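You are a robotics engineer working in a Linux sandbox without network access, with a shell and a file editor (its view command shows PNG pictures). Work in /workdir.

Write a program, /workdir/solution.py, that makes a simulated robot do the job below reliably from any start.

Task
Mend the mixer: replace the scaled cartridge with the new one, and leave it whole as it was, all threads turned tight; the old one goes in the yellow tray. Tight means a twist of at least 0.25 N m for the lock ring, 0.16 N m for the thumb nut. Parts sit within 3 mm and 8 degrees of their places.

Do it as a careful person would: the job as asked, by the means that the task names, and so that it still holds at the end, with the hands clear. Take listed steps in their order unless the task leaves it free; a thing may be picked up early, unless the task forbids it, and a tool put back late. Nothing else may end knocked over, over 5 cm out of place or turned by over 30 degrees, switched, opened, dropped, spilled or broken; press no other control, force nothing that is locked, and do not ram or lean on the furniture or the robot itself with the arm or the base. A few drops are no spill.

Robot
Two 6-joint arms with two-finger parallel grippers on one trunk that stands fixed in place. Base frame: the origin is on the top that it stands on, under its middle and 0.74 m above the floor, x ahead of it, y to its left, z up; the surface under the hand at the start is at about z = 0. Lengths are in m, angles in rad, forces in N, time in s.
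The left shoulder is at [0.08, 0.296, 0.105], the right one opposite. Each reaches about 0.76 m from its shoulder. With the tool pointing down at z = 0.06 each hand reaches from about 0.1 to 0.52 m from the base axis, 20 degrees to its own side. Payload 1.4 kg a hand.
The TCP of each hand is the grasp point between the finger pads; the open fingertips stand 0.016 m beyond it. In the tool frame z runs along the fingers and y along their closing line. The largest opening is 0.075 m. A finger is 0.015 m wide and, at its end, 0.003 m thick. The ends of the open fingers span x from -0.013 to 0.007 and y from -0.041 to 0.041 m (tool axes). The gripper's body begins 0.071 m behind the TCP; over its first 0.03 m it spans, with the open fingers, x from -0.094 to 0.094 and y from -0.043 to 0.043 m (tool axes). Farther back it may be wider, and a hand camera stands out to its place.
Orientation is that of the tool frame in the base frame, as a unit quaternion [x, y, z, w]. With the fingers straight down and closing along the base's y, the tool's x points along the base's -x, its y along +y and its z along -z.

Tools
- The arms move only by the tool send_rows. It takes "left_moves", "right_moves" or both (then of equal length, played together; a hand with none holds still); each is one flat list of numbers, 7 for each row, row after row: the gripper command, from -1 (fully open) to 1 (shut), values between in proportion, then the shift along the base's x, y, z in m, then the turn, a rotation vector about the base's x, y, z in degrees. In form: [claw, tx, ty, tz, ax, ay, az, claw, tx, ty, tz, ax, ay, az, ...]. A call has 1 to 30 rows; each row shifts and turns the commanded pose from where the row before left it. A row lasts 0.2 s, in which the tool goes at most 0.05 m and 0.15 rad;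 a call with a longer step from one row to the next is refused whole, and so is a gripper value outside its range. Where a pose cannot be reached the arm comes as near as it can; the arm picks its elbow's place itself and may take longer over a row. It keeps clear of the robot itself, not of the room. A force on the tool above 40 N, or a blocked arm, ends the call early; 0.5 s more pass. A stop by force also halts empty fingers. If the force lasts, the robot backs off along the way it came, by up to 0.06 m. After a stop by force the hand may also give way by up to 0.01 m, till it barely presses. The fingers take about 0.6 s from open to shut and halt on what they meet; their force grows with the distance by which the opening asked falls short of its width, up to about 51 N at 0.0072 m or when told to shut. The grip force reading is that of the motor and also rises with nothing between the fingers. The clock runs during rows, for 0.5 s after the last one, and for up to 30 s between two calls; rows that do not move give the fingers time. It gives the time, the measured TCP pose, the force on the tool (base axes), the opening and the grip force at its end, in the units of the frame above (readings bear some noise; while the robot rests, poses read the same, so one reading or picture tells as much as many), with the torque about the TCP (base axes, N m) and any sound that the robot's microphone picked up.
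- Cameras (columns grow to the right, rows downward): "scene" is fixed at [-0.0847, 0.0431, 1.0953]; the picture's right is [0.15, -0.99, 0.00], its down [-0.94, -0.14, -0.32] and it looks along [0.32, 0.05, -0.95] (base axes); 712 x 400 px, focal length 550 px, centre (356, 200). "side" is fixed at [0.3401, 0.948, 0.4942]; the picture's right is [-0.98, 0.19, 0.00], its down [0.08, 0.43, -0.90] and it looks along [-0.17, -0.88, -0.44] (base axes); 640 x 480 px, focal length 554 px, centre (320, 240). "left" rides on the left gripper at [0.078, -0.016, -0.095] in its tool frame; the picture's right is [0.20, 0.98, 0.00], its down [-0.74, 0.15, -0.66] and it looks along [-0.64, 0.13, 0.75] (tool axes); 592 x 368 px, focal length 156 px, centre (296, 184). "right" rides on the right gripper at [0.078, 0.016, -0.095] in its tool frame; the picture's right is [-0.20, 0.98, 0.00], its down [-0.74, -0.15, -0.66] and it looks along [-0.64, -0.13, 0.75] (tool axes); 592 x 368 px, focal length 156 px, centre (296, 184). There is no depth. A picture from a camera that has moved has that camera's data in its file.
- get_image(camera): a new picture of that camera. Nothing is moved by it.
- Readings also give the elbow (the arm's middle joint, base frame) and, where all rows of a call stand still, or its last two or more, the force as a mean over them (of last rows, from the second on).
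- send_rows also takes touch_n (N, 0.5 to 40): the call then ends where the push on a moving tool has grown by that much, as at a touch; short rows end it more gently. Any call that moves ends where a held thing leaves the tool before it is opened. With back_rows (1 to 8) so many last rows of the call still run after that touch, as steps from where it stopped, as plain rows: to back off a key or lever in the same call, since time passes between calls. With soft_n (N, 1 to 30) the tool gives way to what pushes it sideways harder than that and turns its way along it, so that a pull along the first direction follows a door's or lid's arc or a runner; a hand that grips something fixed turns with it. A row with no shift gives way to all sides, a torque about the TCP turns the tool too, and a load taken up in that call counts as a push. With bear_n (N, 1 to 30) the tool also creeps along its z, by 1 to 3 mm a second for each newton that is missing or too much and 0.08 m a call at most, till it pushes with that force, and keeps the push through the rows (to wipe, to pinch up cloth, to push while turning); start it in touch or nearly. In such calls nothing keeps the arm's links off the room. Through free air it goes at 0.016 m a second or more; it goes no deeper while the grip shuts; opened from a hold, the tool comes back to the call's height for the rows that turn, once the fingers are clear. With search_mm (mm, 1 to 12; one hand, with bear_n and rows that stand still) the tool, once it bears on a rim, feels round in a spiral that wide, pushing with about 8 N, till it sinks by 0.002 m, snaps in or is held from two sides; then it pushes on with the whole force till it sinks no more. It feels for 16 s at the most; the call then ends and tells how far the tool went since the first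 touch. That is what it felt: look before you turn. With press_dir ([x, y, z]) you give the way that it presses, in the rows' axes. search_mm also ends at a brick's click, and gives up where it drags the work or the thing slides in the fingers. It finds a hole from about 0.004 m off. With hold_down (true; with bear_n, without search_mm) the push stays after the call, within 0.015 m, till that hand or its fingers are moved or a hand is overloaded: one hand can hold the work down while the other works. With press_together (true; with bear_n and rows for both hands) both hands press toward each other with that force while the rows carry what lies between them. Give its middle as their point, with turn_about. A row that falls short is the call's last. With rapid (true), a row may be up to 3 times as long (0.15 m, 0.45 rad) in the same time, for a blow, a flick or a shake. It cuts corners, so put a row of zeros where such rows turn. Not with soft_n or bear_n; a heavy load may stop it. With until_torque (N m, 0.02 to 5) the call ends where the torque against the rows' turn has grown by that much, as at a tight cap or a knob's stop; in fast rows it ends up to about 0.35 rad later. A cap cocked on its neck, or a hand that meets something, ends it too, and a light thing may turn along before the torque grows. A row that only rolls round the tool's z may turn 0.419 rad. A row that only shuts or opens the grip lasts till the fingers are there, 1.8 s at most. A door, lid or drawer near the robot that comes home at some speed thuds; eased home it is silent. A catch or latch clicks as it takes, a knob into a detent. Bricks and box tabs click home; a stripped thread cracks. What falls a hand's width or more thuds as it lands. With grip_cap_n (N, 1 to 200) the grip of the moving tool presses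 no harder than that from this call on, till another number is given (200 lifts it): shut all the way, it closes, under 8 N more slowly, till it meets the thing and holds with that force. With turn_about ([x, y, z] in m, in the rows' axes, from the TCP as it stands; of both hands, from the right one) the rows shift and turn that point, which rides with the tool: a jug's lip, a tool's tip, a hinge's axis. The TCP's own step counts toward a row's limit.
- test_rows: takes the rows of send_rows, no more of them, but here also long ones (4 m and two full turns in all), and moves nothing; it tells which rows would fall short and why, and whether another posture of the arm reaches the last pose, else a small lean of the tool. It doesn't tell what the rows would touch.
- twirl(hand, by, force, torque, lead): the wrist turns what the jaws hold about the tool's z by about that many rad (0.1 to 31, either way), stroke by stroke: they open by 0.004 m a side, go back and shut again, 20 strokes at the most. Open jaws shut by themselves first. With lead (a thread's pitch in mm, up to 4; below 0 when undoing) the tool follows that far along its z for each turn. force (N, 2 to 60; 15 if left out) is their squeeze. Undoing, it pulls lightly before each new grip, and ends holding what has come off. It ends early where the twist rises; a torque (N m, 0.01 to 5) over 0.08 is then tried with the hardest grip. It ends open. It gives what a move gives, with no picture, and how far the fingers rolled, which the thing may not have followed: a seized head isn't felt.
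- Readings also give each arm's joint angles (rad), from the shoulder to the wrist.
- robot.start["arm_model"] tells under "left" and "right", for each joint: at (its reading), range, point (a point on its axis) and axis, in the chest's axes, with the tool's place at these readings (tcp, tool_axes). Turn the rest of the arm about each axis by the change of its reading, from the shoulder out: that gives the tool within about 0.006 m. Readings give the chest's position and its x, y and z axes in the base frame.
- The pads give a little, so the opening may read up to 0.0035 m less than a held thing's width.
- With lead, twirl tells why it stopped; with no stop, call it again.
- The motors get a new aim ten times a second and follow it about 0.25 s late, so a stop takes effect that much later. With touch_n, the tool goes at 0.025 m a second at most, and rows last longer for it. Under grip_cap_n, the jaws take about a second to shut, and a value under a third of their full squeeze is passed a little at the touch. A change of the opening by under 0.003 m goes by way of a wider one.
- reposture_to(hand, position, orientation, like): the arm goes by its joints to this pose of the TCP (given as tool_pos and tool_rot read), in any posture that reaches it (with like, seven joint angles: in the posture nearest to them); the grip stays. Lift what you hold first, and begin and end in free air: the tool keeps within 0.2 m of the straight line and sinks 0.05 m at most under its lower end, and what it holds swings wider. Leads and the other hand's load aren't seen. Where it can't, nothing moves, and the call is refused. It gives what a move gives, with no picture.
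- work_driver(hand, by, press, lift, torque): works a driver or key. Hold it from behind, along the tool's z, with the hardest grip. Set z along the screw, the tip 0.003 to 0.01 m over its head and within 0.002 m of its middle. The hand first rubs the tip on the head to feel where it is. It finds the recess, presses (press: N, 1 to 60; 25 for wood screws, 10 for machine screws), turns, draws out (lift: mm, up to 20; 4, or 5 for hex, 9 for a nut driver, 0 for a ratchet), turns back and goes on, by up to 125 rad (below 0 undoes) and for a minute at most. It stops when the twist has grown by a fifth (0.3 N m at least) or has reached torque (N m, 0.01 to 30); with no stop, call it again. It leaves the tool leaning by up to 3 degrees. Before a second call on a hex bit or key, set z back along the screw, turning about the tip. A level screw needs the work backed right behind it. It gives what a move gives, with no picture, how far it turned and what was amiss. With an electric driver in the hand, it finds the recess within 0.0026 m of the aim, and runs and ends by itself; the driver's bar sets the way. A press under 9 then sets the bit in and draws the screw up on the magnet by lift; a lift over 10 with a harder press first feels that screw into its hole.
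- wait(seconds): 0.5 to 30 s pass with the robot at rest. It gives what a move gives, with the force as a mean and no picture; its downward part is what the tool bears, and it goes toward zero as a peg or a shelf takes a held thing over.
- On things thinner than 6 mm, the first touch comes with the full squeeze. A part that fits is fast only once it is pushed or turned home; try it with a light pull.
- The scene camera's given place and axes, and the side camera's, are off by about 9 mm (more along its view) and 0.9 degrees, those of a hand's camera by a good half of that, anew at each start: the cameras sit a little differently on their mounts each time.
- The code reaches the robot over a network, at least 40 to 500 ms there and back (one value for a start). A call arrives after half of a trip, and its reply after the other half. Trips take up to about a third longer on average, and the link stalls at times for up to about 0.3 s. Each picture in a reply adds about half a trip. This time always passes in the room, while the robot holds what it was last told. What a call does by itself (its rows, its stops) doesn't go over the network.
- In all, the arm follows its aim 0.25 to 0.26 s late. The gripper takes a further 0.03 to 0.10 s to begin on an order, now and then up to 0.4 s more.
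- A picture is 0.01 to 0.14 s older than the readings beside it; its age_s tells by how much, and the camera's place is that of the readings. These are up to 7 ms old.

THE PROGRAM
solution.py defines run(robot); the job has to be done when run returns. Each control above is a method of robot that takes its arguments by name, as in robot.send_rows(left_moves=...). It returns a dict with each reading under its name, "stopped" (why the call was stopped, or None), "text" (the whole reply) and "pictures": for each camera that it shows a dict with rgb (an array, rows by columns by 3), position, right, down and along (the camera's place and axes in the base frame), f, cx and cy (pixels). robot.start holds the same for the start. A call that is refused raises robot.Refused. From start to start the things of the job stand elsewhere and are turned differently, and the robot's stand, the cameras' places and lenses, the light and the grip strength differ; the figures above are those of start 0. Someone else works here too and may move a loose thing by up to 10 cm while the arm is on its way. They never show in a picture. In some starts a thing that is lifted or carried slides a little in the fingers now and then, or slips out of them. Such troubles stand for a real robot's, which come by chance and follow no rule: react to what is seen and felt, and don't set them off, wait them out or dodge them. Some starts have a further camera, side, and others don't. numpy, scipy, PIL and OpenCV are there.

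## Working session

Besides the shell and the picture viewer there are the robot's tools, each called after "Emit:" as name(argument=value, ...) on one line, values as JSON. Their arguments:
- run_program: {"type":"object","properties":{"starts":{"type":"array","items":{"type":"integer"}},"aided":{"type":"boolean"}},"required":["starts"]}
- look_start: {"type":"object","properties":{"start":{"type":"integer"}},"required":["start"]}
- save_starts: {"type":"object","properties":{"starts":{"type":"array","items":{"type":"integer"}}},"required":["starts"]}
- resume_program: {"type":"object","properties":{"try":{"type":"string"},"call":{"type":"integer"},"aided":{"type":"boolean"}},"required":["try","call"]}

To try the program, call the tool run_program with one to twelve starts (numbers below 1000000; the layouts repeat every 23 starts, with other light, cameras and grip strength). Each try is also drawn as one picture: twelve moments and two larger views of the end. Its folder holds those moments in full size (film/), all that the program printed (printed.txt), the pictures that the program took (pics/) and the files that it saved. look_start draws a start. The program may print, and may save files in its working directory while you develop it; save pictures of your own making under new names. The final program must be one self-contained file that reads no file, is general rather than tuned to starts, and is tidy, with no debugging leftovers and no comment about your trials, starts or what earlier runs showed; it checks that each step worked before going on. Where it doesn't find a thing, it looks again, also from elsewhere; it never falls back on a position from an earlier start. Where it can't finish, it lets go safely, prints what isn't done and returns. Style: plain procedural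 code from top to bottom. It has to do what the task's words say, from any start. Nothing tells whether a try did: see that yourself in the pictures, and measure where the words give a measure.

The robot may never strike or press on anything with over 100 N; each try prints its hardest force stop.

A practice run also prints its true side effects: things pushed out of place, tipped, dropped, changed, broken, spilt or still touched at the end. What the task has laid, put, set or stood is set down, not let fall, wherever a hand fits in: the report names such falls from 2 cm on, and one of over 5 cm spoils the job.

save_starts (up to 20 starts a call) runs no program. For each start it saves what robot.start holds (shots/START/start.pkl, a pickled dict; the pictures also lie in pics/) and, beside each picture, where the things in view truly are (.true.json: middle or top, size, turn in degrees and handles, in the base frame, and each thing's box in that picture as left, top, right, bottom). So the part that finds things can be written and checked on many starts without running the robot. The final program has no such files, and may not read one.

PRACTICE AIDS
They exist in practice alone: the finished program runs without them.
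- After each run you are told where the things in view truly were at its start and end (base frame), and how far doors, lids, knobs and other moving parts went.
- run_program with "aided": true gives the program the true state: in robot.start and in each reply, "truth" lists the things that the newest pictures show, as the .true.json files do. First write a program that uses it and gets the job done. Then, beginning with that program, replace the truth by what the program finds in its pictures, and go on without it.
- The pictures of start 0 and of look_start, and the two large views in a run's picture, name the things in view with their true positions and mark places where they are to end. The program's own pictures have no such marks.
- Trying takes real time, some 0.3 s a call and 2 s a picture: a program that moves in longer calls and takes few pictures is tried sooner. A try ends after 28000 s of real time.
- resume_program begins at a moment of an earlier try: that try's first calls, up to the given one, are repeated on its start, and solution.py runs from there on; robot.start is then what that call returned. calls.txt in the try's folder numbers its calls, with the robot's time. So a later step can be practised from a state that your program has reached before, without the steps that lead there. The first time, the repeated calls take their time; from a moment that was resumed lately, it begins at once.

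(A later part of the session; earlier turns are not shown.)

```bash
cd /workdir && cat mk.sh && wc -l src/*.py && cat src/1_arm.py
```

```text
#!/bin/bash
cd /workdir
if [ "$1" = final ]; then cat src/*.py > solution.py; else cat src/*.py dev/spy.py $2 > solution.py; fi
python3 -c "import ast;ast.parse(open('solution.py').read())" && wc -l solution.py
python3 tools/lint.py solution.py
  351 src/1_arm.py
  439 src/2_see.py
  268 src/3_find.py
  505 src/4_job.py
 1563 total
"""Replace the cartridge of a mixer tap, using the left arm and its camera.

The arm is soft and its readings are off, so its errors are estimated from the outline of the
mixer's base plate, its aim leads it by the joints' friction, and every contact is made by pressing
gently until the hand stops sinking. Lengths are in m, angles in rad.
"""
from contextlib import suppress
from itertools import product
from types import SimpleNamespace

import cv2
import numpy as np
from scipy.ndimage import gaussian_filter1d
from scipy.optimize import least_squares
from scipy.spatial import ConvexHull
from scipy.spatial.transform import Rotation

deg = np.radians
UP = np.array([0., 0., 1.])
JOINTS = [0, 1, 3, 4, 5, 6]          # the entries of a joint reading that are real joints
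FINGERTIP = np.array([0., 0., .014])  # from the TCP; "the hand" always means this point
FULL_OPENING = .075
FULL_GRIP = 200
LEAN = deg(13)                       # the wrist reaches above the mixer only with the tool leaning
STRAIGHTEST = .55                    # the elbow's reading at the longest reach that is used
FRICTION = np.array([.004, .0145, .015, .012, .009, .009])   # how far each joint stops short of its aim
SAG = np.array([0, .0023, .003, .0012, 0, 0])                # and how far it hangs
TRAVEL_HEIGHT = .19
TRAVEL_RADIUS = .26

# What is estimated: offsets of joints 2 to 6, tilt of the arm's foot (2), its height, the mixer's
# x, y and turn, and the play of each joint at the moment of the newest picture.
LASTING = 11
ESTIMATE_START = np.r_[.008, .008, -.04, 0, 0, 0, -.022, -.002, np.zeros(9)]
ESTIMATE_SPREAD = np.r_[.012, .012, .03, .02, .06, .008, .01, .004, .015, .015, .1,
                        .003, .001, .001, .002, .002, .002]

now = SimpleNamespace()              # everything known about the arm and the work


class Stuck(Exception):
    """A step cannot be done."""


class Mishap(Stuck):
    """A step went wrong in a way that allows another try."""


# ---------------------------------------------------------------- geometry

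def turn(vector):
    return Rotation.from_rotvec(vector).as_matrix()


def turn_vector(matrix):
    return Rotation.from_matrix(matrix).as_rotvec()


def spin(yaw):
    return turn(UP * yaw)


def tool_axes(yaw, lean=LEAN):
    """Fingers down, leaning outward along the heading `yaw` and closing across it."""
    return spin(yaw) @ turn([0, -lean, 0]) @ np.diag([-1., 1., -1.])


def heading(axes):
    return np.arctan2(-axes[0, 1], axes[1, 1])


def wrap(angle):
    return (angle + np.pi) % (2 * np.pi) - np.pi


def at_height(point, z):
    return np.array([point[0], point[1], z])


def around_arm(radius, azimuth, z):
    return now.foot + [radius * np.cos(azimuth), radius * np.sin(azimuth), z]


def azimuth_of(point):
    return np.arctan2(point[1] - now.foot[1], point[0] - now.foot[0])


def apart(a, b):
    return np.hypot(a[0] - b[0], a[1] - b[1])


def nearest_rotation(matrix):
    u, _, vt = np.linalg.svd(np.array(matrix, float))
    return u @ vt


# ---------------------------------------------------------------- kinematics

def read_model(start):
    model, chest = start["arm_model"]["left"], np.array(start["chest position"])
    axes = np.array(model["axis"])[JOINTS]
    now.joint_axes = axes / np.linalg.norm(axes, axis=1, keepdims=True)
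    now.joint_points = np.array(model["point"])[JOINTS] + chest
    now.home = np.array(model["at"])[JOINTS]
    now.home_pose = np.array(model["tcp"]) + chest, nearest_rotation(model["tool_axes"]).T
    now.limits = np.array(model["range"])[JOINTS].T
    now.foot = at_height(now.joint_points[0], 0)


def forward(q):
    """Position, axes and Jacobian of the TCP as the robot itself reckons them."""
    rotation, shift, axes, points = np.eye(3), np.zeros(3), [], []
    for axis, point, step in zip(now.joint_axes, now.joint_points,
                                 turn(now.joint_axes * (q - now.home)[:, None])):
        axes.append(rotation @ axis)
        points.append(rotation @ point + shift)
        rotation = rotation @ step
        shift = points[-1] - rotation @ point
    tcp = rotation @ now.home_pose[0] + shift
    jacobian = np.hstack([np.cross(axes, tcp - np.array(points)), axes]).T
    return tcp, rotation @ now.home_pose[1], jacobian


def inverse(position, axes, q):
    q = np.array(q, float)
    for _ in range(60):
        p, r, jacobian = forward(q)
        error = np.r_[position - p, turn_vector(axes @ r.T)]
        if np.abs(error).max() < 1e-6:
            break
        step = np.linalg.solve(jacobian.T @ jacobian + 1e-6 * np.eye(6), jacobian.T @ error)
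        q += step * min(1, .4 / np.abs(step).max())
    q[5] = wrap(q[5])
    return q


def arm_errors(estimate):
    return np.r_[0, estimate[:5]] + estimate[LASTING:], turn([estimate[5], estimate[6], 0]), UP * estimate[7]


def hand(q=None, estimate=None):
    """Where the fingertips truly are, and the tool's axes."""
    offsets, tilt, rise = arm_errors(now.estimate if estimate is None else estimate)
    p, r, _ = forward((now.q if q is None else q) + offsets)
    return tilt @ (p + r @ FINGERTIP - now.foot) + now.foot + rise, tilt @ r


def joints_for(position, axes, q=None):
    """Joint readings that put the hand there. Where the arm cannot, the tool leans outward more."""
    if q is None:
        q = now.home + np.r_[azimuth_of(now.home_pose[0]) - azimuth_of(position), np.zeros(5)]
    offsets, tilt, rise = arm_errors(now.estimate)
    position, axes, q = tilt.T @ (position - now.foot - rise) + now.foot, tilt.T @ axes, q + offsets
    across = spin(azimuth_of(position))[:, 1]
    for _ in range(25):
        found = inverse(position - axes @ FINGERTIP, axes, q)
        if found[2] < STRAIGHTEST or np.linalg.norm(forward(found)[0] + axes @ FINGERTIP - position) > 1e-4:
            more = .04
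        else:
            q, more = found, .55 * (found[3] - offsets[3] - (now.limits[1, 3] - .05))
        if more < 5e-5:
            break
        axes = turn(-more * across) @ axes
    return q - offsets


def reachable(position, axes):
    q = joints_for(position, axes)
    p, r = hand(q)
    return (np.all(q > now.limits[0] + .02) and np.all(q < now.limits[1] - .02)
            and np.linalg.norm(p - position) < .001 and np.linalg.norm(turn_vector(r @ axes.T)) < deg(1))


# ---------------------------------------------------------------- motion

def note_reading(reply):
    now.reading = reply
    now.q = inverse(np.array(reply["left_tool_pos"]), Rotation.from_quat(reply["left_tool_rot"]).as_matrix(),
                    np.array(reply["left_joint angles"])[JOINTS])


def opening():
    return now.reading["left_gripper_width"]


def twist():
    return now.reading["left_ft_torque"][2]


def reposture(side, position, axes, **options):
    note_reading(now.robot.reposture_to(hand=side, position=[float(v) for v in position],
                                        orientation=Rotation.from_matrix(axes).as_quat().tolist(), **options))


def check_hold():
    """Notice from the opening that the held part has slipped out, or that a cartridge hangs by its spindle."""
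    if now.held and opening() < now.held.width - .004:
        part, (p, r) = now.held.part, hand()
        if opening() > .002 and part in (OLD, NEW) and not part.form.tilt:
            now.held.width = opening()
            now.held.position -= r.T @ UP * (top(part.form.solid) - part.form.grip[2])
            raise Mishap(f"the {part.name} slid in the fingers")
        now.held, part.place = None, (at_height(p, 0), spin(heading(r)))
        raise Mishap(f"the {part.name} slipped out of the fingers")


def send(rows, **options):
    """Play rows. True if all of them were played."""
    for first in range(0, len(rows), 30):
        note_reading(now.robot.send_rows(left_moves=np.ravel(rows[first:first + 30]).tolist(),
                                         grip_cap_n=now.squeeze, **options))
        now.heard += now.reading["text"]
        if now.reading["stopped"] or "out of reach" in now.reading["text"]:
            now.aim = now.q
            return False
    return True


def leading(goal, start, lead):
    """How far the aim has to lead each joint that is to move. The shoulder's load grows with the reach."""
    load = np.r_[1, apart(forward(goal)[0], now.foot) / .3, 1, 1, 1, 1]
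    return np.where(np.abs(goal - start) > 7e-4, (np.sign(goal - start) * FRICTION - SAG) * load, lead)


def within_limits(q, margin=.006):
    return np.clip(q, now.limits[0] + margin, now.limits[1] - margin)


def settle(q):
    """Go to joint readings close by. This sets the aim absolutely, whereas rows only shift it."""
    aim = within_limits(q + leading(q, now.q, np.clip(now.aim - now.q, -.7 * FRICTION, .7 * FRICTION)), .03)
    try:
        reposture("left", *forward(aim)[:2], like=np.insert(aim, 2, 0).tolist())
    except now.robot.Refused:
        follow([q])
        return
    now.aim = now.q if now.reading["stopped"] else aim
    check_hold()


def follow(path):
    """Go through joint readings; a plain number in the path is an opening for the fingers."""
    rows, aim, at = [], now.aim, now.q
    lead = aim - at
    for item in path:
        if np.isscalar(item):
            rows += [[now.claw] + [0] * 6] * bool(rows)
            now.claw = float(np.clip(1 - 2 * item / FULL_OPENING, -1, 1))
            rows.append([now.claw] + [0] * 6)
            continue
        lead, at = leading(item, at, lead), np.where(np.abs(item - at) > 7e-4, item, at)
        goal = within_limits(at + lead)
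        (p0, r0, _), (p1, r1, _) = forward(aim), forward(goal)
        shift, rotation = p1 - p0, turn_vector(r1 @ r0.T)
        count = int(max(np.linalg.norm(shift) / .049, np.linalg.norm(rotation) / .149)) + 1
        rows += [[now.claw, *shift / count, *np.degrees(rotation) / count]] * count
        aim = goal
    now.aim = aim
    done = send(rows + [[now.claw] + [0] * 6])
    check_hold()
    return done


def through(poses, q=None):
    path = [now.q if q is None else q]
    for position, axes in poses:
        path.append(joints_for(position, axes, path[-1]))
    return path[1:]


def straight(position, axes, step):
    p, r = hand()
    rotation = turn_vector(axes @ r.T)
    count = int(max(np.linalg.norm(position - p) / step, np.linalg.norm(rotation) / .1)) + 1
    return through((p + (position - p) * t, turn(rotation * t) @ r) for t in np.arange(1, count + 1) / count)


def arc(position, first, last):
    """The hand's path for turning about the upright through `position` between two headings."""
    count = int(abs(last - first) / .125) + 1
    return through((position, tool_axes(yaw)) for yaw in np.linspace(first, last, count + 1)[1:])


def sweep(first, last):
    """An even path between two joint readings."""
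    count = int(np.linalg.norm(last - first) / .125) + 1
    return list(np.linspace(first, last, count + 1)[1:])


def go(position, axes, step=.02):
    return follow(straight(position, axes, step))


def nudge(position, axes, tries=1):
    for _ in range(tries):
        settle(joints_for(position, axes, now.q))
        if np.linalg.norm(hand()[0] - position) < .002:
            break


def grip(width, squeeze=FULL_GRIP):
    now.squeeze = squeeze
    follow([width])


def rise(height=TRAVEL_HEIGHT):
    p, r = hand()
    if p[2] < height - .01 and not go(at_height(p, height), r, .012):
        raise Stuck("the hand is caught")


def travel(position, axes):
    """Go over everything on the table to a pose, coming down to it from above."""
    now.estimate[LASTING:] = 0
    for _ in range(2):
        rise()
        above = at_height(position, max(TRAVEL_HEIGHT, position[2]))
        stops = [now.q, joints_for(above, axes)]
        azimuths = azimuth_of(hand()[0]), azimuth_of(position)
        if max(azimuths) > 0 and min(azimuths) < deg(55) and abs(azimuths[1] - azimuths[0]) > deg(25):
            inner = sorted(np.clip(deg([0, 50]), min(azimuths), max(azimuths)), key=lambda a: abs(a - azimuths[0]))
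            stops[1:1] = [joints_for(around_arm(TRAVEL_RADIUS, a, above[2]), tool_axes(a)) for a in inner]
        path = [q for first, last in zip(stops, stops[1:]) for q in sweep(first, last)]
        heights = np.linspace(above[2], position[2], int((above[2] - position[2]) / .025) + 2)[1:]
        if follow(path + through(((at_height(position, z), axes) for z in heights), stops[-1])):
            return nudge(position, axes)
        relax()
    raise Mishap("the arm cannot get to " + str(np.round(position, 2)))


def swivel(position, axes):
    """Turn the wrist at the present height, the way that it can turn, then sink to a pose."""
    last = joints_for(at_height(position, max(position[2], hand()[0][2])), axes)
    follow(sweep(now.q, last) + through([(position, axes)], last))


def press_down(position, axes, lowest=-.02, push=.0065):
    """Sink along the upright through `position` until something stops the hand, which then presses
    with about 1 N for each mm of `push`. False if nothing did above the height `lowest`."""
    while hand()[0][2] > lowest:
        before = hand()[0][2]
        go(at_height(position, before - push), axes, .005)
        if before - hand()[0][2] < .002:
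            return True
    return False


def relax():
    """Stay in place and stop pressing."""
    now.aim = now.q
    settle(now.q)
```

```bash
cd /workdir && cat src/2_see.py
```

```text
# ---------------------------------------------------------------- shapes
# A shape is a list of convex pieces, each given by points on it.

def lathe(*profile, count=40):
    a = np.arange(count) * 2 * np.pi / count
    return np.vstack([np.c_[r * np.cos(a), r * np.sin(a), np.full(count, z)] for r, z in profile])


def box(xs, ys, zs, rounding=0):
    corners = np.array([[x, y, z] for x in np.add(xs, [rounding, -rounding])
                        for y in np.add(ys, [rounding, -rounding]) for z in np.add(zs, [rounding, -rounding])])
    if not rounding:
        return corners
    ball = lathe(*[(np.cos(e), np.sin(e)) for e in np.linspace(-np.pi / 2, np.pi / 2, 13)], count=16)
    return (corners[:, None] + rounding * ball).reshape(-1, 3)


def placed(shape, position, axes):
    return [piece @ axes.T + position for piece in shape]


def top(shape):
    return np.vstack(shape)[:, 2].max()


def middle_of(shape):
    return (np.vstack(shape).min(0) + np.vstack(shape).max(0)) / 2


def fingers(width):
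    """Both fingers in the hand's frame."""
    levels = [box((-.0048, .0071), (-.0001, .0027), (-.001, -.001)),
              box((-.0274, .0068), (.0006, .0075), (-.027, -.027)),
              box((-.0545, .007), (.0027, .0197), (-.057, -.057))]
    return [(np.vstack(levels[k:k + 2]) + [0, width / 2, 0]) * [1, side, 1] for side in (1, -1) for k in (0, 1)]


PAD = np.array([0, 0, .004])         # the fingertips, from the middle of a grip
PALM = box((-.058, .04), (-.094, .094), (-.13, -.078))
CAMERA_PLACE = np.array([.078, -.016, -.1091])
CAMERA_AXES = turn(deg([-34.335, -27.945, 74.696]))
TABLE = [box((-.04, .7), (-.3, .77), (0, 0))]
TRUNK = [lathe((.065, 0), (.065, .03), (.05, .13), count=12), lathe((.04, 0), (.04, 1), count=12)]
ARM_BASE = [box((-.05, .05), (-.114, .114), (0, .02)), lathe((.08, 0), (.08, .15), count=12)]

# The mixer, from the foot of its axis, with the spout along -x.
PLATE = box((-.0498, .0552), (-.085, .085), (.0008, .0228), .0074)
ON_PLATE = [lathe((.030, .018), (.028, .093), (.022, .104)), box((-.1, 0), (-.014, .014), (.05, .082)),
            box((-.013, .013), (-.108, -.088), (0, .004)), box((-.013, .013), (.088, .108), (0, .004))]

# Its parts, each from the foot of its own axis.
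BARREL = lathe((.0173, 0), (.0173, .035))
LUG = box((-.02, -.016), (-.002, .002), (.028, .035))
NECK = [lathe((.0129, .035), (.0129, .0403)), lathe((.0097, .04), (.0097, .0563))]
SPINDLE = [box((-.0044, .0044), (-.0044, .0044), (.0563, .0678)), lathe((.0026, .06), (.0026, .0843), count=16)]
CARTRIDGE = [BARREL, LUG] + NECK + SPINDLE
RING_SHAPE, RING_HOLE = [lathe((.0239, 0), (.0239, .0146), (.0226, .016))], [lathe((.0125, .015))]
COLLAR_SHAPE, COLLAR_HOLE = [lathe((.0147, 0), (.0147, .009))], [lathe((.007, .0045))]
DOME_SHAPE, DOME_HOLE = [lathe((.0265, 0), (.0265, .0185), (.0195, .033))], [lathe((.0105, .033))]
HANDLE_SHAPE = [lathe((.016, 0), (.016, .02)), box((-.08, 0), (-.011, .011), (.013, .02))]
DOTS = [lathe((.0029, .02), count=16) + [-.0682, side, 0] for side in (-.004, .004)]
NUT_SHAPE = [lathe((.0122, 0), (.0122, .0137), (.0107, .016))]
TRAY = [box((-.065, .065), (-.05, .05), (.007, .025))]
DROOP = deg(4)                       # of the handle without its nut


def form(solid, grip, width, gap, tilt=0, hole=(), faces=(), sign=None, slope=0, keyed=False, edge=0):
    """One way for a part to rest, tipped over by `tilt` degrees about its y axis, or onto an edge (1 or -1).

    grip: where the fingertips go; width: what they then read; gap: how far they open for it;
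    faces: outlines that pictures show well, with their colours; sign: a spot that tells this form
    from a like one, with the mix of the channels in which it stands out."""
    axes = turn(deg(tilt) * np.array([edge, not edge, 0]))
    lift = -UP * (np.vstack(solid) @ axes.T)[:, 2].min()
    oblong = tilt % 180 > 0 or solid is HANDLE_SHAPE
    return SimpleNamespace(solid=placed(solid, lift, axes), hole=placed(hole, lift, axes), faces=faces, sign=sign,
                           grip=axes @ grip + lift - PAD * bool(tilt), width=width, gap=gap, tilt=deg(tilt),
                           slope=deg(slope), edge=edge, oblong=oblong, keyed=keyed or oblong)


def describe(name, seat, entry, colour, forms, mark=None, thread=None):
    """seat: the part's height in the mixer; entry: the height at which it must be well centred;
    colour: what all of it passes for; mark: the colour to look out for."""
    return SimpleNamespace(name=name, seat=seat, entry=entry, colour=colour, forms=forms, mark=mark or colour,
                           thread=thread)


OLD, NEW = (describe(name, .070, .110, "any", [
    form(CARTRIDGE, (0, 0, .046), .0187, .04, faces=[(CARTRIDGE, "any"), (SPINDLE, "yellow")], keyed=True),
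    form([BARREL] + NECK + SPINDLE, (0, 0, .022), .035, .06, 90)], mark)
    for name, mark in (("old cartridge", "tan"), ("new cartridge", "blue")))
RING = describe("lock ring", .093, .119, "yellow", [
    form(RING_SHAPE, (0, 0, .006), .047, .07, 0, RING_HOLE, [(RING_SHAPE, "yellow")]),
    *(form(RING_SHAPE, (0, 0, .008), .047, .07, tilt, RING_HOLE) for tilt in (90, 180))],
    thread=SimpleNamespace(angle=deg(1080), length=.005, swing=deg(80), clutch=22, snug=.14, tight=.42))
COLLAR = describe("limit collar", .112, .131, "red", [
    form(COLLAR_SHAPE, (0, 0, .003), .0285, .05, 0, COLLAR_HOLE, [(COLLAR_SHAPE, "reddish")]),
    form(COLLAR_SHAPE, (0, 0, .0045), .0285, .05, 90, COLLAR_HOLE)])
DOME = describe("cover dome", .092, .116, "chrome", [
    form(DOME_SHAPE, (0, 0, .006), .0525, .075, 0, DOME_HOLE, [([lathe((.0193, .033))], "chrome")]),
    *(form(DOME_SHAPE, (0, 0, .013), .0525, .075, tilt, DOME_HOLE) for tilt in (90, 116, 180))])
HANDLE = describe("handle", .126, .162, "chrome", [
    form(HANDLE_SHAPE, (-.028, 0, .009), .0215, .045, slope=11, sign=(DOTS[0].mean(0), [0, -1.3, 1]),
         faces=[([lathe((.0162, .0197)), box((-.0787, 0), (-.0104, .0104), (.017, .019))], "chrome"),
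                (DOTS[:1], "blue"), (DOTS[1:], "red")]),
    form(HANDLE_SHAPE, (-.032, 0, .015), .0215, .045, 180),
    *(form(HANDLE_SHAPE, (0, .009 * edge, .01), .0195, .04, 90, slope=4, edge=edge) for edge in (1, -1))])
NUT = describe("thumb nut", .146, .162, "chrome", [
    form(NUT_SHAPE, (0, 0, .006), .024, .045, faces=[([lathe((.0122, .0137), (.0107, .016))], "chrome")]),
    form(NUT_SHAPE, (0, 0, .008), .024, .045, 90),
    form(NUT_SHAPE, (0, 0, .008), .024, .045, 180, sign=(UP * .016, [-.5, 0, 0]))],
    thread=SimpleNamespace(angle=deg(1400), length=.004, swing=deg(55), clutch=28, snug=.1, tight=.3))
PARTS = [OLD, NEW, RING, COLLAR, DOME, HANDLE, NUT]


def mixer(estimate=None):
    x, y, yaw = (now.estimate if estimate is None else estimate)[8:LASTING]
    return np.array([x, y, 0]), spin(yaw)


def on_plate(estimate=None):
    fitted = [piece + UP * part.seat for part in now.fitted for piece in part.form.solid]
    return placed(ON_PLATE + fitted, *mixer(estimate))


def in_hand():
    """All that rides on the hand, in its frame."""
    held = placed(now.held.part.form.solid, now.held.position, now.held.axes) if now.held else []
    return fingers(opening()) + [PALM] + held


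# ---------------------------------------------------------------- colours
# Pictures are divided by the table's colour, which takes out exposure and colour cast.

def hues(rgb):
    r, g, b = np.moveaxis(np.log(np.maximum(rgb, 0) + .1), -1, 0)
    return r - g, b - g, rgb[..., 1]


def balanced(rgb):
    rgb = np.asarray(rgb, np.float32)
    small = cv2.blur(rgb, (5, 5))[::4, ::4].reshape(-1, 3)
    greenness = small[:, 1] / (small[:, 0] + 15)
    table = np.median(small[greenness >= np.percentile(greenness, 85)], axis=0)
    table = np.median(small[coloured(small / table, "table")], axis=0)
    return rgb / table


def coloured(rgb, colour):
    red, blue, light = hues(rgb)
    if colour == "table":
        return (np.abs(red) < .13) & (np.abs(blue) < .2)
    if colour == "any":
        return ~coloured(rgb, "table")
    if colour == "white":
        return (red > .1) & (red < .5) & (blue > .03) & (blue < .45) & (light > 1.15)
    if colour == "dark":
        return (red > .05) & (light < .85)
    if colour == "tan":
        return (red > .2) & (blue < .1)
    if colour == "chrome":
        return (red > .13) & (red < .7) & (blue > -.35)
    if colour == "reddish":
        return red > .13
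    if colour == "red":
        return (red > .65) & (red + blue > .35)
    if colour == "blue":
        return (blue > .4) & (blue - red > .4)
    return (blue < -.4) & (red > .1) & (red + blue < .35)


def edge_strength(slope, colour):
    """How strongly a change of the channels speaks for leaving the colour."""
    if colour in ("any", "chrome", "reddish", "red"):
        return np.linalg.norm(slope, axis=-1)
    return slope @ {"white": [-.5, 0, -.5], "dark": [.3, .6, .1], "blue": [0, .7, -.7],
                    "yellow": [-.6, 0, .6]}[colour]


# ---------------------------------------------------------------- cameras

def take_picture():
    picture = now.robot.get_image(camera="left")["pictures"]["left"]
    return SimpleNamespace(rgb=balanced(picture["rgb"]), f=picture["f"],
                           centre=np.array([picture["cx"], picture["cy"]]) - .5)


def view_from(picture, position, axes, hidden, mount=None):
    """A picture with the camera's place for a pose of the hand, and the shapes that block its view."""
    mount = now.mount if mount is None else mount
    return SimpleNamespace(rgb=picture.rgb, f=picture.f, centre=picture.centre,
                           position=position + axes @ (CAMERA_PLACE + mount[:3]),
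                           axes=axes @ turn(mount[3:]) @ CAMERA_AXES, hidden=hidden)


def look(hidden=()):
    return view_from(take_picture(), *hand(), placed(in_hand(), *hand()) + list(hidden))


def blinkered(view, shape):
    """The view without what a shape covers."""
    return SimpleNamespace(**{**vars(view), "hidden": view.hidden + shape})


def project(view, points):
    local = (points - view.position) @ view.axes
    return view.f * local[..., :2] / np.maximum(local[..., 2:], 1e-3) + view.centre


def in_front(view, piece):
    """A convex piece without what lies behind the camera."""
    depth = ((piece - view.position) @ view.axes[:, 2:]) - .01
    ahead = depth[:, 0] > 0
    share = depth[ahead, None] / (depth[ahead, None] - depth[~ahead])
    return np.vstack([piece[ahead], (piece[ahead, None] * (1 - share) + piece[~ahead] * share).reshape(-1, 3)])


def cover(view, shape, margin=0):
    """Mask of the pixels that a shape covers."""
    mask = np.zeros(view.rgb.shape[:2], np.uint8)
    for piece in shape:
        pixels = np.round(project(view, in_front(view, piece)) * 8).astype(np.int32)
        if len(pixels):
            cv2.fillConvexPoly(mask, cv2.convexHull(pixels), 1, shift=3)
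    return cv2.dilate(mask, disc(margin))


def sample(image, pixels, method=cv2.INTER_LINEAR):
    pixels = np.atleast_3d(pixels.T).T.astype(np.float32)
    return cv2.remap(image, pixels[..., 0], pixels[..., 1], method)


# ---------------------------------------------------------------- maps of the table

CELL = .002
GRID = np.stack(np.meshgrid(np.arange(-.2, .75, CELL), np.arange(-.4, .95, CELL), [0.], indexing="ij"), -1)[:, :, 0]


def cells(points):
    """The row and column of GRID under points."""
    index = np.round((points - GRID[0, 0])[..., :2] / CELL).astype(int)
    return tuple(np.moveaxis(np.clip(index, 0, np.subtract(GRID.shape[:2], 1)), -1, 0))


def distances(point):
    return np.linalg.norm((GRID - point)[..., :2], axis=2)


def disc(radius):
    return cv2.getStructuringElement(cv2.MORPH_ELLIPSE, (2 * radius + 1,) * 2)


def colour_map(view, colour, points):
    """For each of the points: 1 if the picture shows the colour there, 0 if not, and 0.5 if it is not seen."""
    mask = (coloured(view.rgb, colour) - .5) * (cover(view, view.hidden, 2) == 0)
    return sample(mask.astype(np.float32), project(view, points)) + .5


def relief(shape):
    """The height of a shape over each cell of GRID, and -1 beside it."""
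    heights = np.full(GRID.shape[:2], -1, np.float32)
    for piece in sorted(shape, key=lambda piece: piece[:, 2].max()):
        corners = np.column_stack(cells(piece)[::-1]).astype(np.int32)
        cv2.fillConvexPoly(heights, cv2.convexHull(corners), float(piece[:, 2].max()))
    return heights


def likeness(own, foreign, shape):
    """For each cell, how well one map is filled under the shape and the other empty around it (up to 1)."""
    half = int(np.abs(np.vstack(shape)[:, :2]).max() / CELL) + 9
    inside = np.uint8(relief(placed(shape, GRID[half, half], np.eye(3)))[:2 * half + 1, :2 * half + 1] > -1)
    around = cv2.dilate(inside, disc(7)) - cv2.dilate(inside, disc(3))
    return cv2.filter2D(own, -1, inside / inside.sum()) - cv2.filter2D(foreign, -1, around / around.sum())


def peaks(scores, count):
    """The best few (score, place on the table, index of the map) in several maps of scores."""
    best, which = np.max(scores, 0), np.argmax(scores, 0)
    for _ in range(count):
        cell = np.unravel_index(best.argmax(), best.shape)
        yield best[cell], GRID[cell], which[cell]
        cv2.circle(best, (int(cell[1]), int(cell[0])), 10, -9, -1)


# ---------------------------------------------------------------- comparing forms with pictures
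# Both are drawn with 1 mm cells on the level plane through the part's middle.

FINE = .001


def resting(form, position, yaw):
    """The pose of a part that rests on the table; the handle tips onto its lever."""
    return position + UP * form.solid[0][:, 0].max() * np.sin(form.slope), spin(yaw) @ turn([0, -form.slope, 0])


def shadow(shape, eye, half):
    """What a shape around the origin covers of the plane, seen from an eye."""
    mask = np.zeros((2 * half + 1,) * 2, np.float32)
    for piece in filter(len, shape):
        spots = (eye + (piece - eye) * eye[2] / (eye[2] - piece[:, 2:]))[:, 1::-1] / FINE + half
        cv2.fillConvexPoly(mask, cv2.convexHull(np.int32(spots * 8)), 1, shift=3)
    return mask


def bright_side(piece, eye, mouth):
    """Chrome looks like the table where it mirrors it. This is the rest of a piece, with its open end."""
    hull, sight = ConvexHull(piece), -eye / np.linalg.norm(eye)
    normals = hull.equations[:, :3]
    facing = normals @ sight
    bright = (sight[2] - 2 * facing * normals[:, 2] > -.15) | (normals @ mouth > .99)
    return piece[np.unique(hull.simplices[bright & (facing < 0)])]


def portrait(part, form, eye, position, axes, half):
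    """Where a part shows its colour, and the area around it in which nothing else should."""
    shape = shown = placed(form.solid, position, axes)
    if part.colour == "chrome":
        mouth = axes @ turn([0, form.tilt, 0]) @ -UP * bool(form.hole)
        shown = [bright_side(piece, eye, mouth) for piece in shape]
    return (shadow(shown, eye, half) * (1 - shadow(placed(form.hole, position, axes), eye, half)),
            cv2.dilate(shadow(shape, eye, half), disc(12)))


def sign_shown(form, view, position, axes):
    """How much the form's telling spot stands out from what lies around it."""
    spot, mix = form.sign
    rings = lathe(*[(radius, 0) for radius in (.001, .002, .003, .005, .007)], count=12) + spot
    values = (sample(view.rgb, project(view, rings @ axes.T + position)) @ mix).reshape(5, 12)
    return values[:5 if form.oblong else 3].max() - np.median(values[3:])


def compare(part, form, views, near, reach=40):
    """Find the place and turn near a point at which a form agrees best with some pictures (score: up to 1)."""
    lift, tipped = resting(form, np.zeros(3), 0)
    middle = middle_of(placed(form.solid, lift, tipped))
    half = int(1.3 * np.linalg.norm(np.vstack(form.solid) - middle, axis=1).max() / FINE) + 12
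    centre, steps = at_height(near, middle[2]), np.arange(-half - reach, half + reach + 1) * FINE
    patch = centre + np.stack(np.meshgrid(steps, steps, [0.], indexing="ij"), -1)[:, :, 0]
    maps = [cv2.morphologyEx(colour_map(view, part.colour, patch), cv2.MORPH_CLOSE, disc(3)) ** 2 for view in views]
    options = []
    for yaw in deg(np.arange(0, 360, 10)) if form.oblong else [0]:
        scores, places = [], []
        for view, seen in zip(views, maps):
            shown, around = portrait(part, form, view.position - centre, spin(yaw) @ (lift - middle),
                                     spin(yaw) @ tipped, half)
            overlap = 2 * cv2.matchTemplate(seen, shown, cv2.TM_CCORR)
            _, score, _, (j, i) = cv2.minMaxLoc(overlap / (shown.sum() + cv2.matchTemplate(seen, around, cv2.TM_CCORR)))
            places.append(centre + FINE * np.array([i - reach, j - reach, 0]) - spin(yaw) @ middle)
            scores.append(score)
        options.append((np.mean(scores), yaw, places))
    score, yaw, places = max(options, key=lambda option: option[0])
    if form.sign:
        contrast = np.mean([sign_shown(form, view, *resting(form, place, yaw)) for view, place in zip(views, places)])
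        score += np.clip(.3 * (contrast - .35), -.05, .05)
    return SimpleNamespace(form=form, score=score, x=np.r_[np.mean(places, 0), yaw, 0],
                           covariance=np.diag([.01, .01, .004, .15 if form.oblong else 1e-4, .015]) ** 2)


def recognise(part, forms, views, near):
    return max((compare(part, form, views, near) for form in forms), key=lambda fit: fit.score)


# ---------------------------------------------------------------- fitting outlines

def outline(view, shape):
    """Visible spots on a shape's outline: each lies between two of its points and has a normal."""
    height, width = view.rgb.shape[:2]
    pixels = [project(view, piece) for piece in shape]
    hulls = [cv2.convexHull(p.astype(np.float32), returnPoints=False)[:, 0] for p in pixels]
    sides = [np.roll(p[h], -1, 0) - p[h] for p, h in zip(pixels, hulls)]
    lengths = [np.linalg.norm(s, axis=1) + 1e-9 for s in sides]
    normals = [np.c_[s[:, 1], -s[:, 0]] / n[:, None] for s, n in zip(sides, lengths)]
    mask, spots, first = cover(view, view.hidden, 2), [], 0
    for k, hull in enumerate(hulls):
        along = np.r_[0, np.cumsum(lengths[k])]
        marks = np.arange(1e-10, along[-1], max(1.7, along[-1] / 400))
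        side = np.searchsorted(along, marks) - 1
        i, j, n = hull[side], np.roll(hull, -1)[side], normals[k][side]
        blend = ((marks - along[side]) / lengths[k][side])[:, None]
        at = project(view, shape[k][i] * (1 - blend) + shape[k][j] * blend)
        shown = (at > 4).all(1) & (at < [width - 5, height - 5]).all(1)
        shown &= sample(mask, at, cv2.INTER_NEAREST)[0] == 0
        for other in set(range(len(shape))) - {k}:
            reach = (pixels[other][hulls[other]] * normals[other]).sum(1)
            shown &= ((at + n) @ normals[other].T - reach).max(1) > .7
        spots.append([v[shown] for v in (i + first, j + first, blend, n, at)])
        first += len(shape[k])
    return [np.concatenate(column) for column in zip(*spots)]


def match_outline(view, shape, colour, reach):
    """Pair the spots of the outline with edges of the colour up to `reach` pixels from them."""
    i, j, blend, normal, at = outline(view, shape)
    if not len(i):
        return (i, j, blend, normal, at), 0
    steps = np.arange(-reach - 3, reach + 3.01, .25)
    pixels = at[:, None] + steps[:, None] * normal[:, None]
    tangent = np.c_[-normal[:, 1], normal[:, 0]][:, None]
    rgb = sum(sample(view.rgb, pixels + side * tangent, cv2.INTER_CUBIC) for side in (-.7, 0, .7)) / 3
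    fall = edge_strength(4 * gaussian_filter1d(rgb, 2., axis=1, order=1), colour)
    inside = coloured(rgb, colour)
    edge = (fall >= np.roll(fall, 1, 1)) & (fall > np.roll(fall, -1, 1)) & np.roll(inside, 7, 1)
    edge &= np.roll(coloured(rgb, "table") if colour == "white" else ~inside | (colour == "dark"), -10, 1)
    strength = (fall * edge)[:, 12:-12]
    best, rows = strength.argmax(1) + 12, np.arange(len(i))
    before, peak, after = fall[rows, best - 1], fall[rows, best], fall[rows, best + 1]
    offset = steps[best] + .125 * (before - after) / np.minimum(before - 2 * peak + after, -1e-6)
    found = strength.max(1) > .035
    return [v[found] for v in (i, j, blend, normal, at + offset[:, None] * normal)], len(i)


def misfit(view, shape, pairs):
    i, j, blend, normal, edge = pairs
    points = np.vstack(shape)
    return ((project(view, points[i] * (1 - blend) + points[j] * blend) - edge) * normal).sum(1)


def fit_outline(scene, start, covariance, reaches):
    """Adjust the numbers x until shapes fit their pictures; scene(x) lists (view, shape, colour).

    Gives x, its covariance, and the number and share of the visible spots that fit."""
    x, weight = start, np.linalg.inv(np.linalg.cholesky(covariance))
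    for reach in reaches:
        matches = [match_outline(*seen, reach) for seen in scene(x)]

        def misfits(x):
            return np.concatenate([misfit(view, shape, m[0]) for (view, shape, _), m in zip(scene(x), matches)])

        def residuals(x):
            r = misfits(x) / (.3 + .15 * reach)
            return np.r_[1.5 * np.sign(r) * np.sqrt(np.log1p(r * r)), weight @ (x - start)]

        result = least_squares(residuals, x, x_scale=.01, ftol=1e-4)
        x = result.x
    count = int((np.abs(misfits(x)) < 1).sum())
    return SimpleNamespace(x=x, covariance=np.linalg.inv(result.jac.T @ result.jac),
                           count=count, share=count / max(sum(m[1] for m in matches), 1))
```

```bash
cd /workdir && cat src/3_find.py
```

```text
# ---------------------------------------------------------------- finding the mixer

def station(azimuth, radius=TRAVEL_RADIUS):
    """A pose to look at the table from, clear of everything on it."""
    azimuth = np.clip(azimuth, deg(-58), deg(110))
    return around_arm(radius, azimuth, TRAVEL_HEIGHT), tool_axes(azimuth)


def calibrate_camera():
    """Find how the camera sits on the hand from the outlines of the fingers."""
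    shots = []
    for width in (.03, FULL_OPENING):
        grip(width)
        shots.append((take_picture(), opening()))
    roots = [box((-.06, .01), (-.07, .07), (-.07, -.047))]
    fit = fit_outline(lambda x: [(view_from(picture, np.zeros(3), np.eye(3), roots, x), fingers(width), "dark")
                                 for picture, width in shots],
                      np.zeros(6), np.diag([.004] * 3 + [.005] * 3) ** 2, (14, 10, 6, 3, 2, 1.5))
    if fit.share > .5:
        now.mount = fit.x
    return fit.share > .5


def locate(picture=None, reaches=(6, 3, 2, 1.5), share=.4):
    """Improve the estimate of the arm's errors and the mixer's place from the outline of its plate."""
    picture, own = picture or take_picture(), in_hand()

    def scene(x):
        pose = hand(estimate=x)
        return [(view_from(picture, *pose, placed(own, *pose) + on_plate(x)), placed([PLATE], *mixer(x)), "white")]

    covariance = np.diag(ESTIMATE_SPREAD ** 2)
    covariance[:LASTING, :LASTING] = now.covariance[:LASTING, :LASTING]
    fit = fit_outline(scene, np.r_[now.estimate[:LASTING], np.zeros(6)], covariance, reaches)
    good = fit.count > 40 and fit.share > share
    if good:
        now.estimate, now.covariance = fit.x, fit.covariance
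    return good


def spot_mixer():
    """Look for the white plate in one picture."""
    view, yaws = look(), deg(np.arange(-40, 41, 5))
    white = colour_map(view, "white", GRID + UP * top([PLATE]))
    scores = [likeness(white, white, placed([PLATE], np.zeros(3), spin(yaw))) - (distances(now.foot) > .45)
              for yaw in yaws]
    for score, place, which in peaks(scores, 3):
        now.estimate[8:LASTING] = *place[:2], yaws[which]
        if score > .45 and locate(view, (20, 14, 8, 4, 2, 1.5), .7):
            return True
    return False


def find_mixer():
    for azimuth, radius in ((-28, .2), (-5, .26), (-50, .26), (-15, .17), (25, .22)):
        travel(*station(deg(azimuth), radius))
        if spot_mixer():
            break
    else:
        raise Stuck("the mixer is not to be seen")
    azimuth, seen = azimuth_of(mixer()[0]), 0
    for outward, sideways, roll, lean in ((-.02, 0, 0, 13), (-.04, -.06, 40, 18), (.02, 0, 0, 24),
                                          (-.07, .12, -40, 18), (-.05, 0, 50, 18), (0, 0, -45, 16)):
        travel(mixer()[0] + spin(azimuth) @ [outward, sideways, .2], tool_axes(azimuth + deg(roll), deg(lean)))
        seen += locate(reaches=(10, 6, 3, 2, 1.5))
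    if seen < 3:
        raise Stuck("the mixer's plate is not seen well enough")


def bearing(sightings, marks):
    """The turn about its axis at which a part's blue marks fit the pictures, and how they stand out.

    sightings: (view, the part's position)."""
    yaws = deg(np.arange(-180, 180))
    points = marks @ np.swapaxes(turn(UP * yaws[:, None]), 1, 2)
    score = np.zeros(len(yaws))
    for view, position in sightings:
        pixels = project(view, points + position)
        blue = np.maximum(sample(view.rgb, pixels) @ [0, -1.3, 1], 0).mean(1)
        shown = sample(cover(view, view.hidden, 1), pixels).max(1) == 0
        score += shown * np.maximum(blue - np.maximum(np.roll(blue, 16), np.roll(blue, -16)), 0)
    score = gaussian_filter1d(score, 3, mode="wrap")
    return yaws[score.argmax()], score.max()


# ---------------------------------------------------------------- finding things on the table

def fixtures():
    bases = [piece + now.foot * [1, side, 1] for piece in ARM_BASE for side in (1, -1)]
    return TRUNK + bases + placed([PLATE[::9]], *mixer()) + on_plate()


def loose_things(but=None):
    parts = [piece for part in PARTS if part.place and part is not but for piece in placed(part.form.solid, *part.place)]
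    return parts + (placed(TRAY, *now.tray) if now.tray else [])


def barred_cells(view, points, known):
    """Where no part is to be sought: off the table, out of reach, and on large or half-seen things."""
    inside = relief(TABLE) > -1
    strange = inside & (colour_map(view, "any", points) > .25) & (sample(cover(view, known, 2), project(view, points)) == 0)
    strange = cv2.morphologyEx(np.uint8(strange), cv2.MORPH_OPEN, disc(2))
    blobs = cv2.connectedComponents(strange)[1]
    return np.isin(blobs, blobs[cv2.erode(strange, disc(20)) > 0]) | ~inside | (distances(now.foot) > .62)


def search(part, forms):
    """Look for a part in one picture, best near its last known place. Gives the best fit, or None."""
    view, known, body = look(), fixtures() + loose_things(part), part.forms[0].solid[:1]
    points = GRID + UP * .8 * top(body)
    barred, view = barred_cells(view, points, known), blinkered(view, known)
    own = cv2.morphologyEx(np.float32((colour_map(view, part.mark, points) > .6) & ~barred), cv2.MORPH_CLOSE, disc(8))
    doubt = distances(part.place[0]) / 4 if part.place else np.zeros(own.shape)
    scores = likeness(own, colour_map(view, "any", points), body) - doubt
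    fits = [recognise(part, forms, [view], place) for score, place, _ in peaks([scores], 3) if score > .1]
    return max((fit for fit in fits if fit.score > .65), key=lambda fit: fit.score - doubt[cells(fit.x[:3])], default=None)


def track(fit, view):
    """Improve x, y, z, turn and apparent size of an upright part from its outline. None if that is not there."""
    def scene(x):
        position, axes = resting(fit.form, x[:3], x[3])
        return [(view, placed(shape, position, axes * (1 + x[4])), colour) for shape, colour in fit.form.faces]

    if not fit.form.faces:
        return fit
    drift = np.diag([.001, .001, .0004, .005 * fit.form.oblong, .003]) ** 2
    better = fit_outline(scene, fit.x, fit.covariance + drift, (6, 4, 2.5, 1.5))
    better.form = fit.form
    return better if better.share > .2 and better.count > 7 else None


def adopt(part, fit):
    part.form, part.place = fit.form, resting(fit.form, fit.x[:3], fit.x[3])


def find(part, forms):
    """Look for a part from where it should be in view, then from all around, near and far."""
    first = azimuth_of(part.place[0]) if part.place else deg(-55)
    around = sorted(deg([-55, -20, 20, 60, 100]), key=lambda azimuth: abs(azimuth - first))
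    for azimuth, radius in [(first, .25), (first + .4, .17), (first - .4, .17), *product(around, (.15, .28))]:
        travel(*station(azimuth, radius))
        fit = search(part, forms)
        if fit:
            return adopt(part, fit)
    raise Mishap(f"the {part.name} is not to be seen")


def close_views(part, forms):
    """Up to three poses of the hand just over a part, which see it from different sides."""
    position, axes = part.place
    yaw, lean = choose_grip(part)
    middle, lean = position + axes @ part.form.grip, np.clip(lean, LEAN, deg(29))
    yaw = azimuth_of(middle) + np.clip(wrap(heading(axes) + yaw - azimuth_of(middle)), -deg(45), deg(45))
    turns = [tool_axes(yaw + side, lean) for side in deg([0, -60, 60])]
    heights, point = surroundings(part, .012), at_height(middle, max(top(form.solid) for form in forms) + .022)
    while point[2] < TRAVEL_HEIGHT - .02 and not all(clear(point, r, opening(), heights) for r in turns):
        point[2] += .02
    turns = [r for r in turns if clear(point, r, opening(), heights) and reachable(point, r)]
    return [(point, r) for r in turns or [tool_axes(azimuth_of(middle), max(lean, deg(21)))]]


def inspect(part, forms):
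    """Find a part and look at it closely. Gives the fit of the best of these forms, or None if it has gone."""
    find(part, forms)
    views, part.unsure = [], False
    for pose in close_views(part, forms):
        (swivel if views else travel)(*pose)
        views.append(look(on_plate()))
    others = fixtures() + loose_things(part)
    fit = recognise(part, forms, [blinkered(view, others) for view in views], middle_of(placed(part.form.solid, *part.place)))
    if fit.score < .6:
        return None
    for view in views:
        fit = track(fit, view) or fit
    if fit.form is NEW.forms[0]:
        sightings = [(blinkered(view, placed(NECK + SPINDLE, fit.x[:3], np.eye(3))), (track(fit, view) or fit).x[:3])
                     for view in views]
        fit.x[3], blueness = bearing(sightings, box((-.0194, -.0184), (-.0008, .0008), (.035, .035)))
        fit.covariance[3, 3], part.unsure = deg(5) ** 2, blueness < .08
    adopt(part, fit)
    return fit


def see_tray():
    """Look for the tray in one picture, and note its place if it is there."""
    yellow, yaws = colour_map(look(on_plate()), "yellow", GRID + middle_of(TRAY)), deg(np.arange(0, 180, 10))
    scores = [likeness(yellow, yellow, placed(TRAY, np.zeros(3), spin(yaw))) - (distances(now.foot) > .72)
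              for yaw in yaws]
    score, place, which = next(peaks(scores, 1))
    if score > .45:
        now.tray = place, spin(yaws[which])
    return score > .45


def find_tray():
    for azimuth in deg([-55, -35, -15, 15, 50]):
        travel(*station(azimuth))
        if see_tray():
            return
    raise Stuck("the yellow tray is not to be seen")


def free_spot(footprint, area):
    """A place in an area with room around some points (their x pointing away from the arm)."""
    for azimuth, least in zip(deg([82, 96, 62, 82]), (.028, .028, .028, -1)):
        travel(*station(azimuth))
        free = cv2.medianBlur(np.uint8(colour_map(look(), "table", GRID) > .6), 5)
        room = cv2.distanceTransform(free * (relief(fixtures() + loose_things()) < 0), cv2.DIST_L2, 5) * CELL
        spots, scores = [around_arm(radius, angle, 0) for radius, angle in area], []
        for spot in spots:
            space = np.minimum(room[cells(footprint @ spin(azimuth_of(spot)).T + spot)], .04)
            scores.append((4 * space.min() + space.mean()) / 5 - .04 * apart(spot, np.mean(spots, 0)))
        if max(scores) > least:
            return spots[np.argmax(scores)]


# ---------------------------------------------------------------- choosing a grip

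LEANS = [LEAN, deg(21), deg(29), deg(37)]
UNFIT = 10


def surroundings(part, margin):
    """The height of all that the hand must keep clear of when it goes for a part, grown by a margin."""
    return cv2.dilate(relief(fixtures() + loose_things(part)), disc(round(margin / CELL))) + margin


def clear(position, axes, gap, heights):
    edges = [piece[:8] + (piece[8:] - piece[:8]) * t for piece in fingers(gap) for t in np.linspace(0, 1, 6)]
    body = np.mgrid[-.1:.1:11j, -.06:.06:7j, -.15:-.085:3j].reshape(3, -1).T
    points = np.vstack(edges + [body]) @ axes.T + position
    return np.all(points[:, 2] > heights[cells(points)])


def lean_for_tray():
    point = now.tray[0] + OLD.forms[0].grip
    return next((lean for lean in LEANS if all(reachable(at_height(point, z), tool_axes(azimuth_of(point), lean))
                                               for z in (point[2], .12))), LEANS[-1])


def awkwardness(part, yaw, lean):
    """How ill a grip, given relative to the part, suits what comes next. UNFIT means that it needs another."""
    if part.form.tilt:
        return 0
    if part is OLD:
        return 0 if lean >= now.tray_lean else UNFIT
    roll = abs(wrap(heading(mixer()[1]) + yaw - azimuth_of(mixer()[0]))) * part.form.keyed
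    return roll ** 2 if lean == LEAN and roll < deg(62) else UNFIT


def choose_grip(part):
    """The heading and lean of the hand relative to a part on the table."""
    form, (position, axes) = part.form, part.place
    point, costs = position + axes @ form.grip, {}
    wide, narrow = surroundings(part, .01), surroundings(part, .004)
    for lean in LEANS + [0, -LEAN]:
        for yaw in deg([0, 180] if form.oblong else np.arange(-180, 180, 10)):
            r = axes @ tool_axes(yaw, lean)
            cramped = 0 if clear(point, r, form.gap, wide) else 3 if clear(point, r, form.gap, narrow) else 30
            roll = wrap(heading(r) - azimuth_of(point))
            costs[yaw, lean] = roll ** 2 + 2 * abs(lean) + awkwardness(part, yaw, lean) + cramped
    for option in sorted(costs, key=costs.get):
        if reachable(point, axes @ tool_axes(*option)):
            return option
    raise Stuck(f"the {part.name} is out of reach")
```

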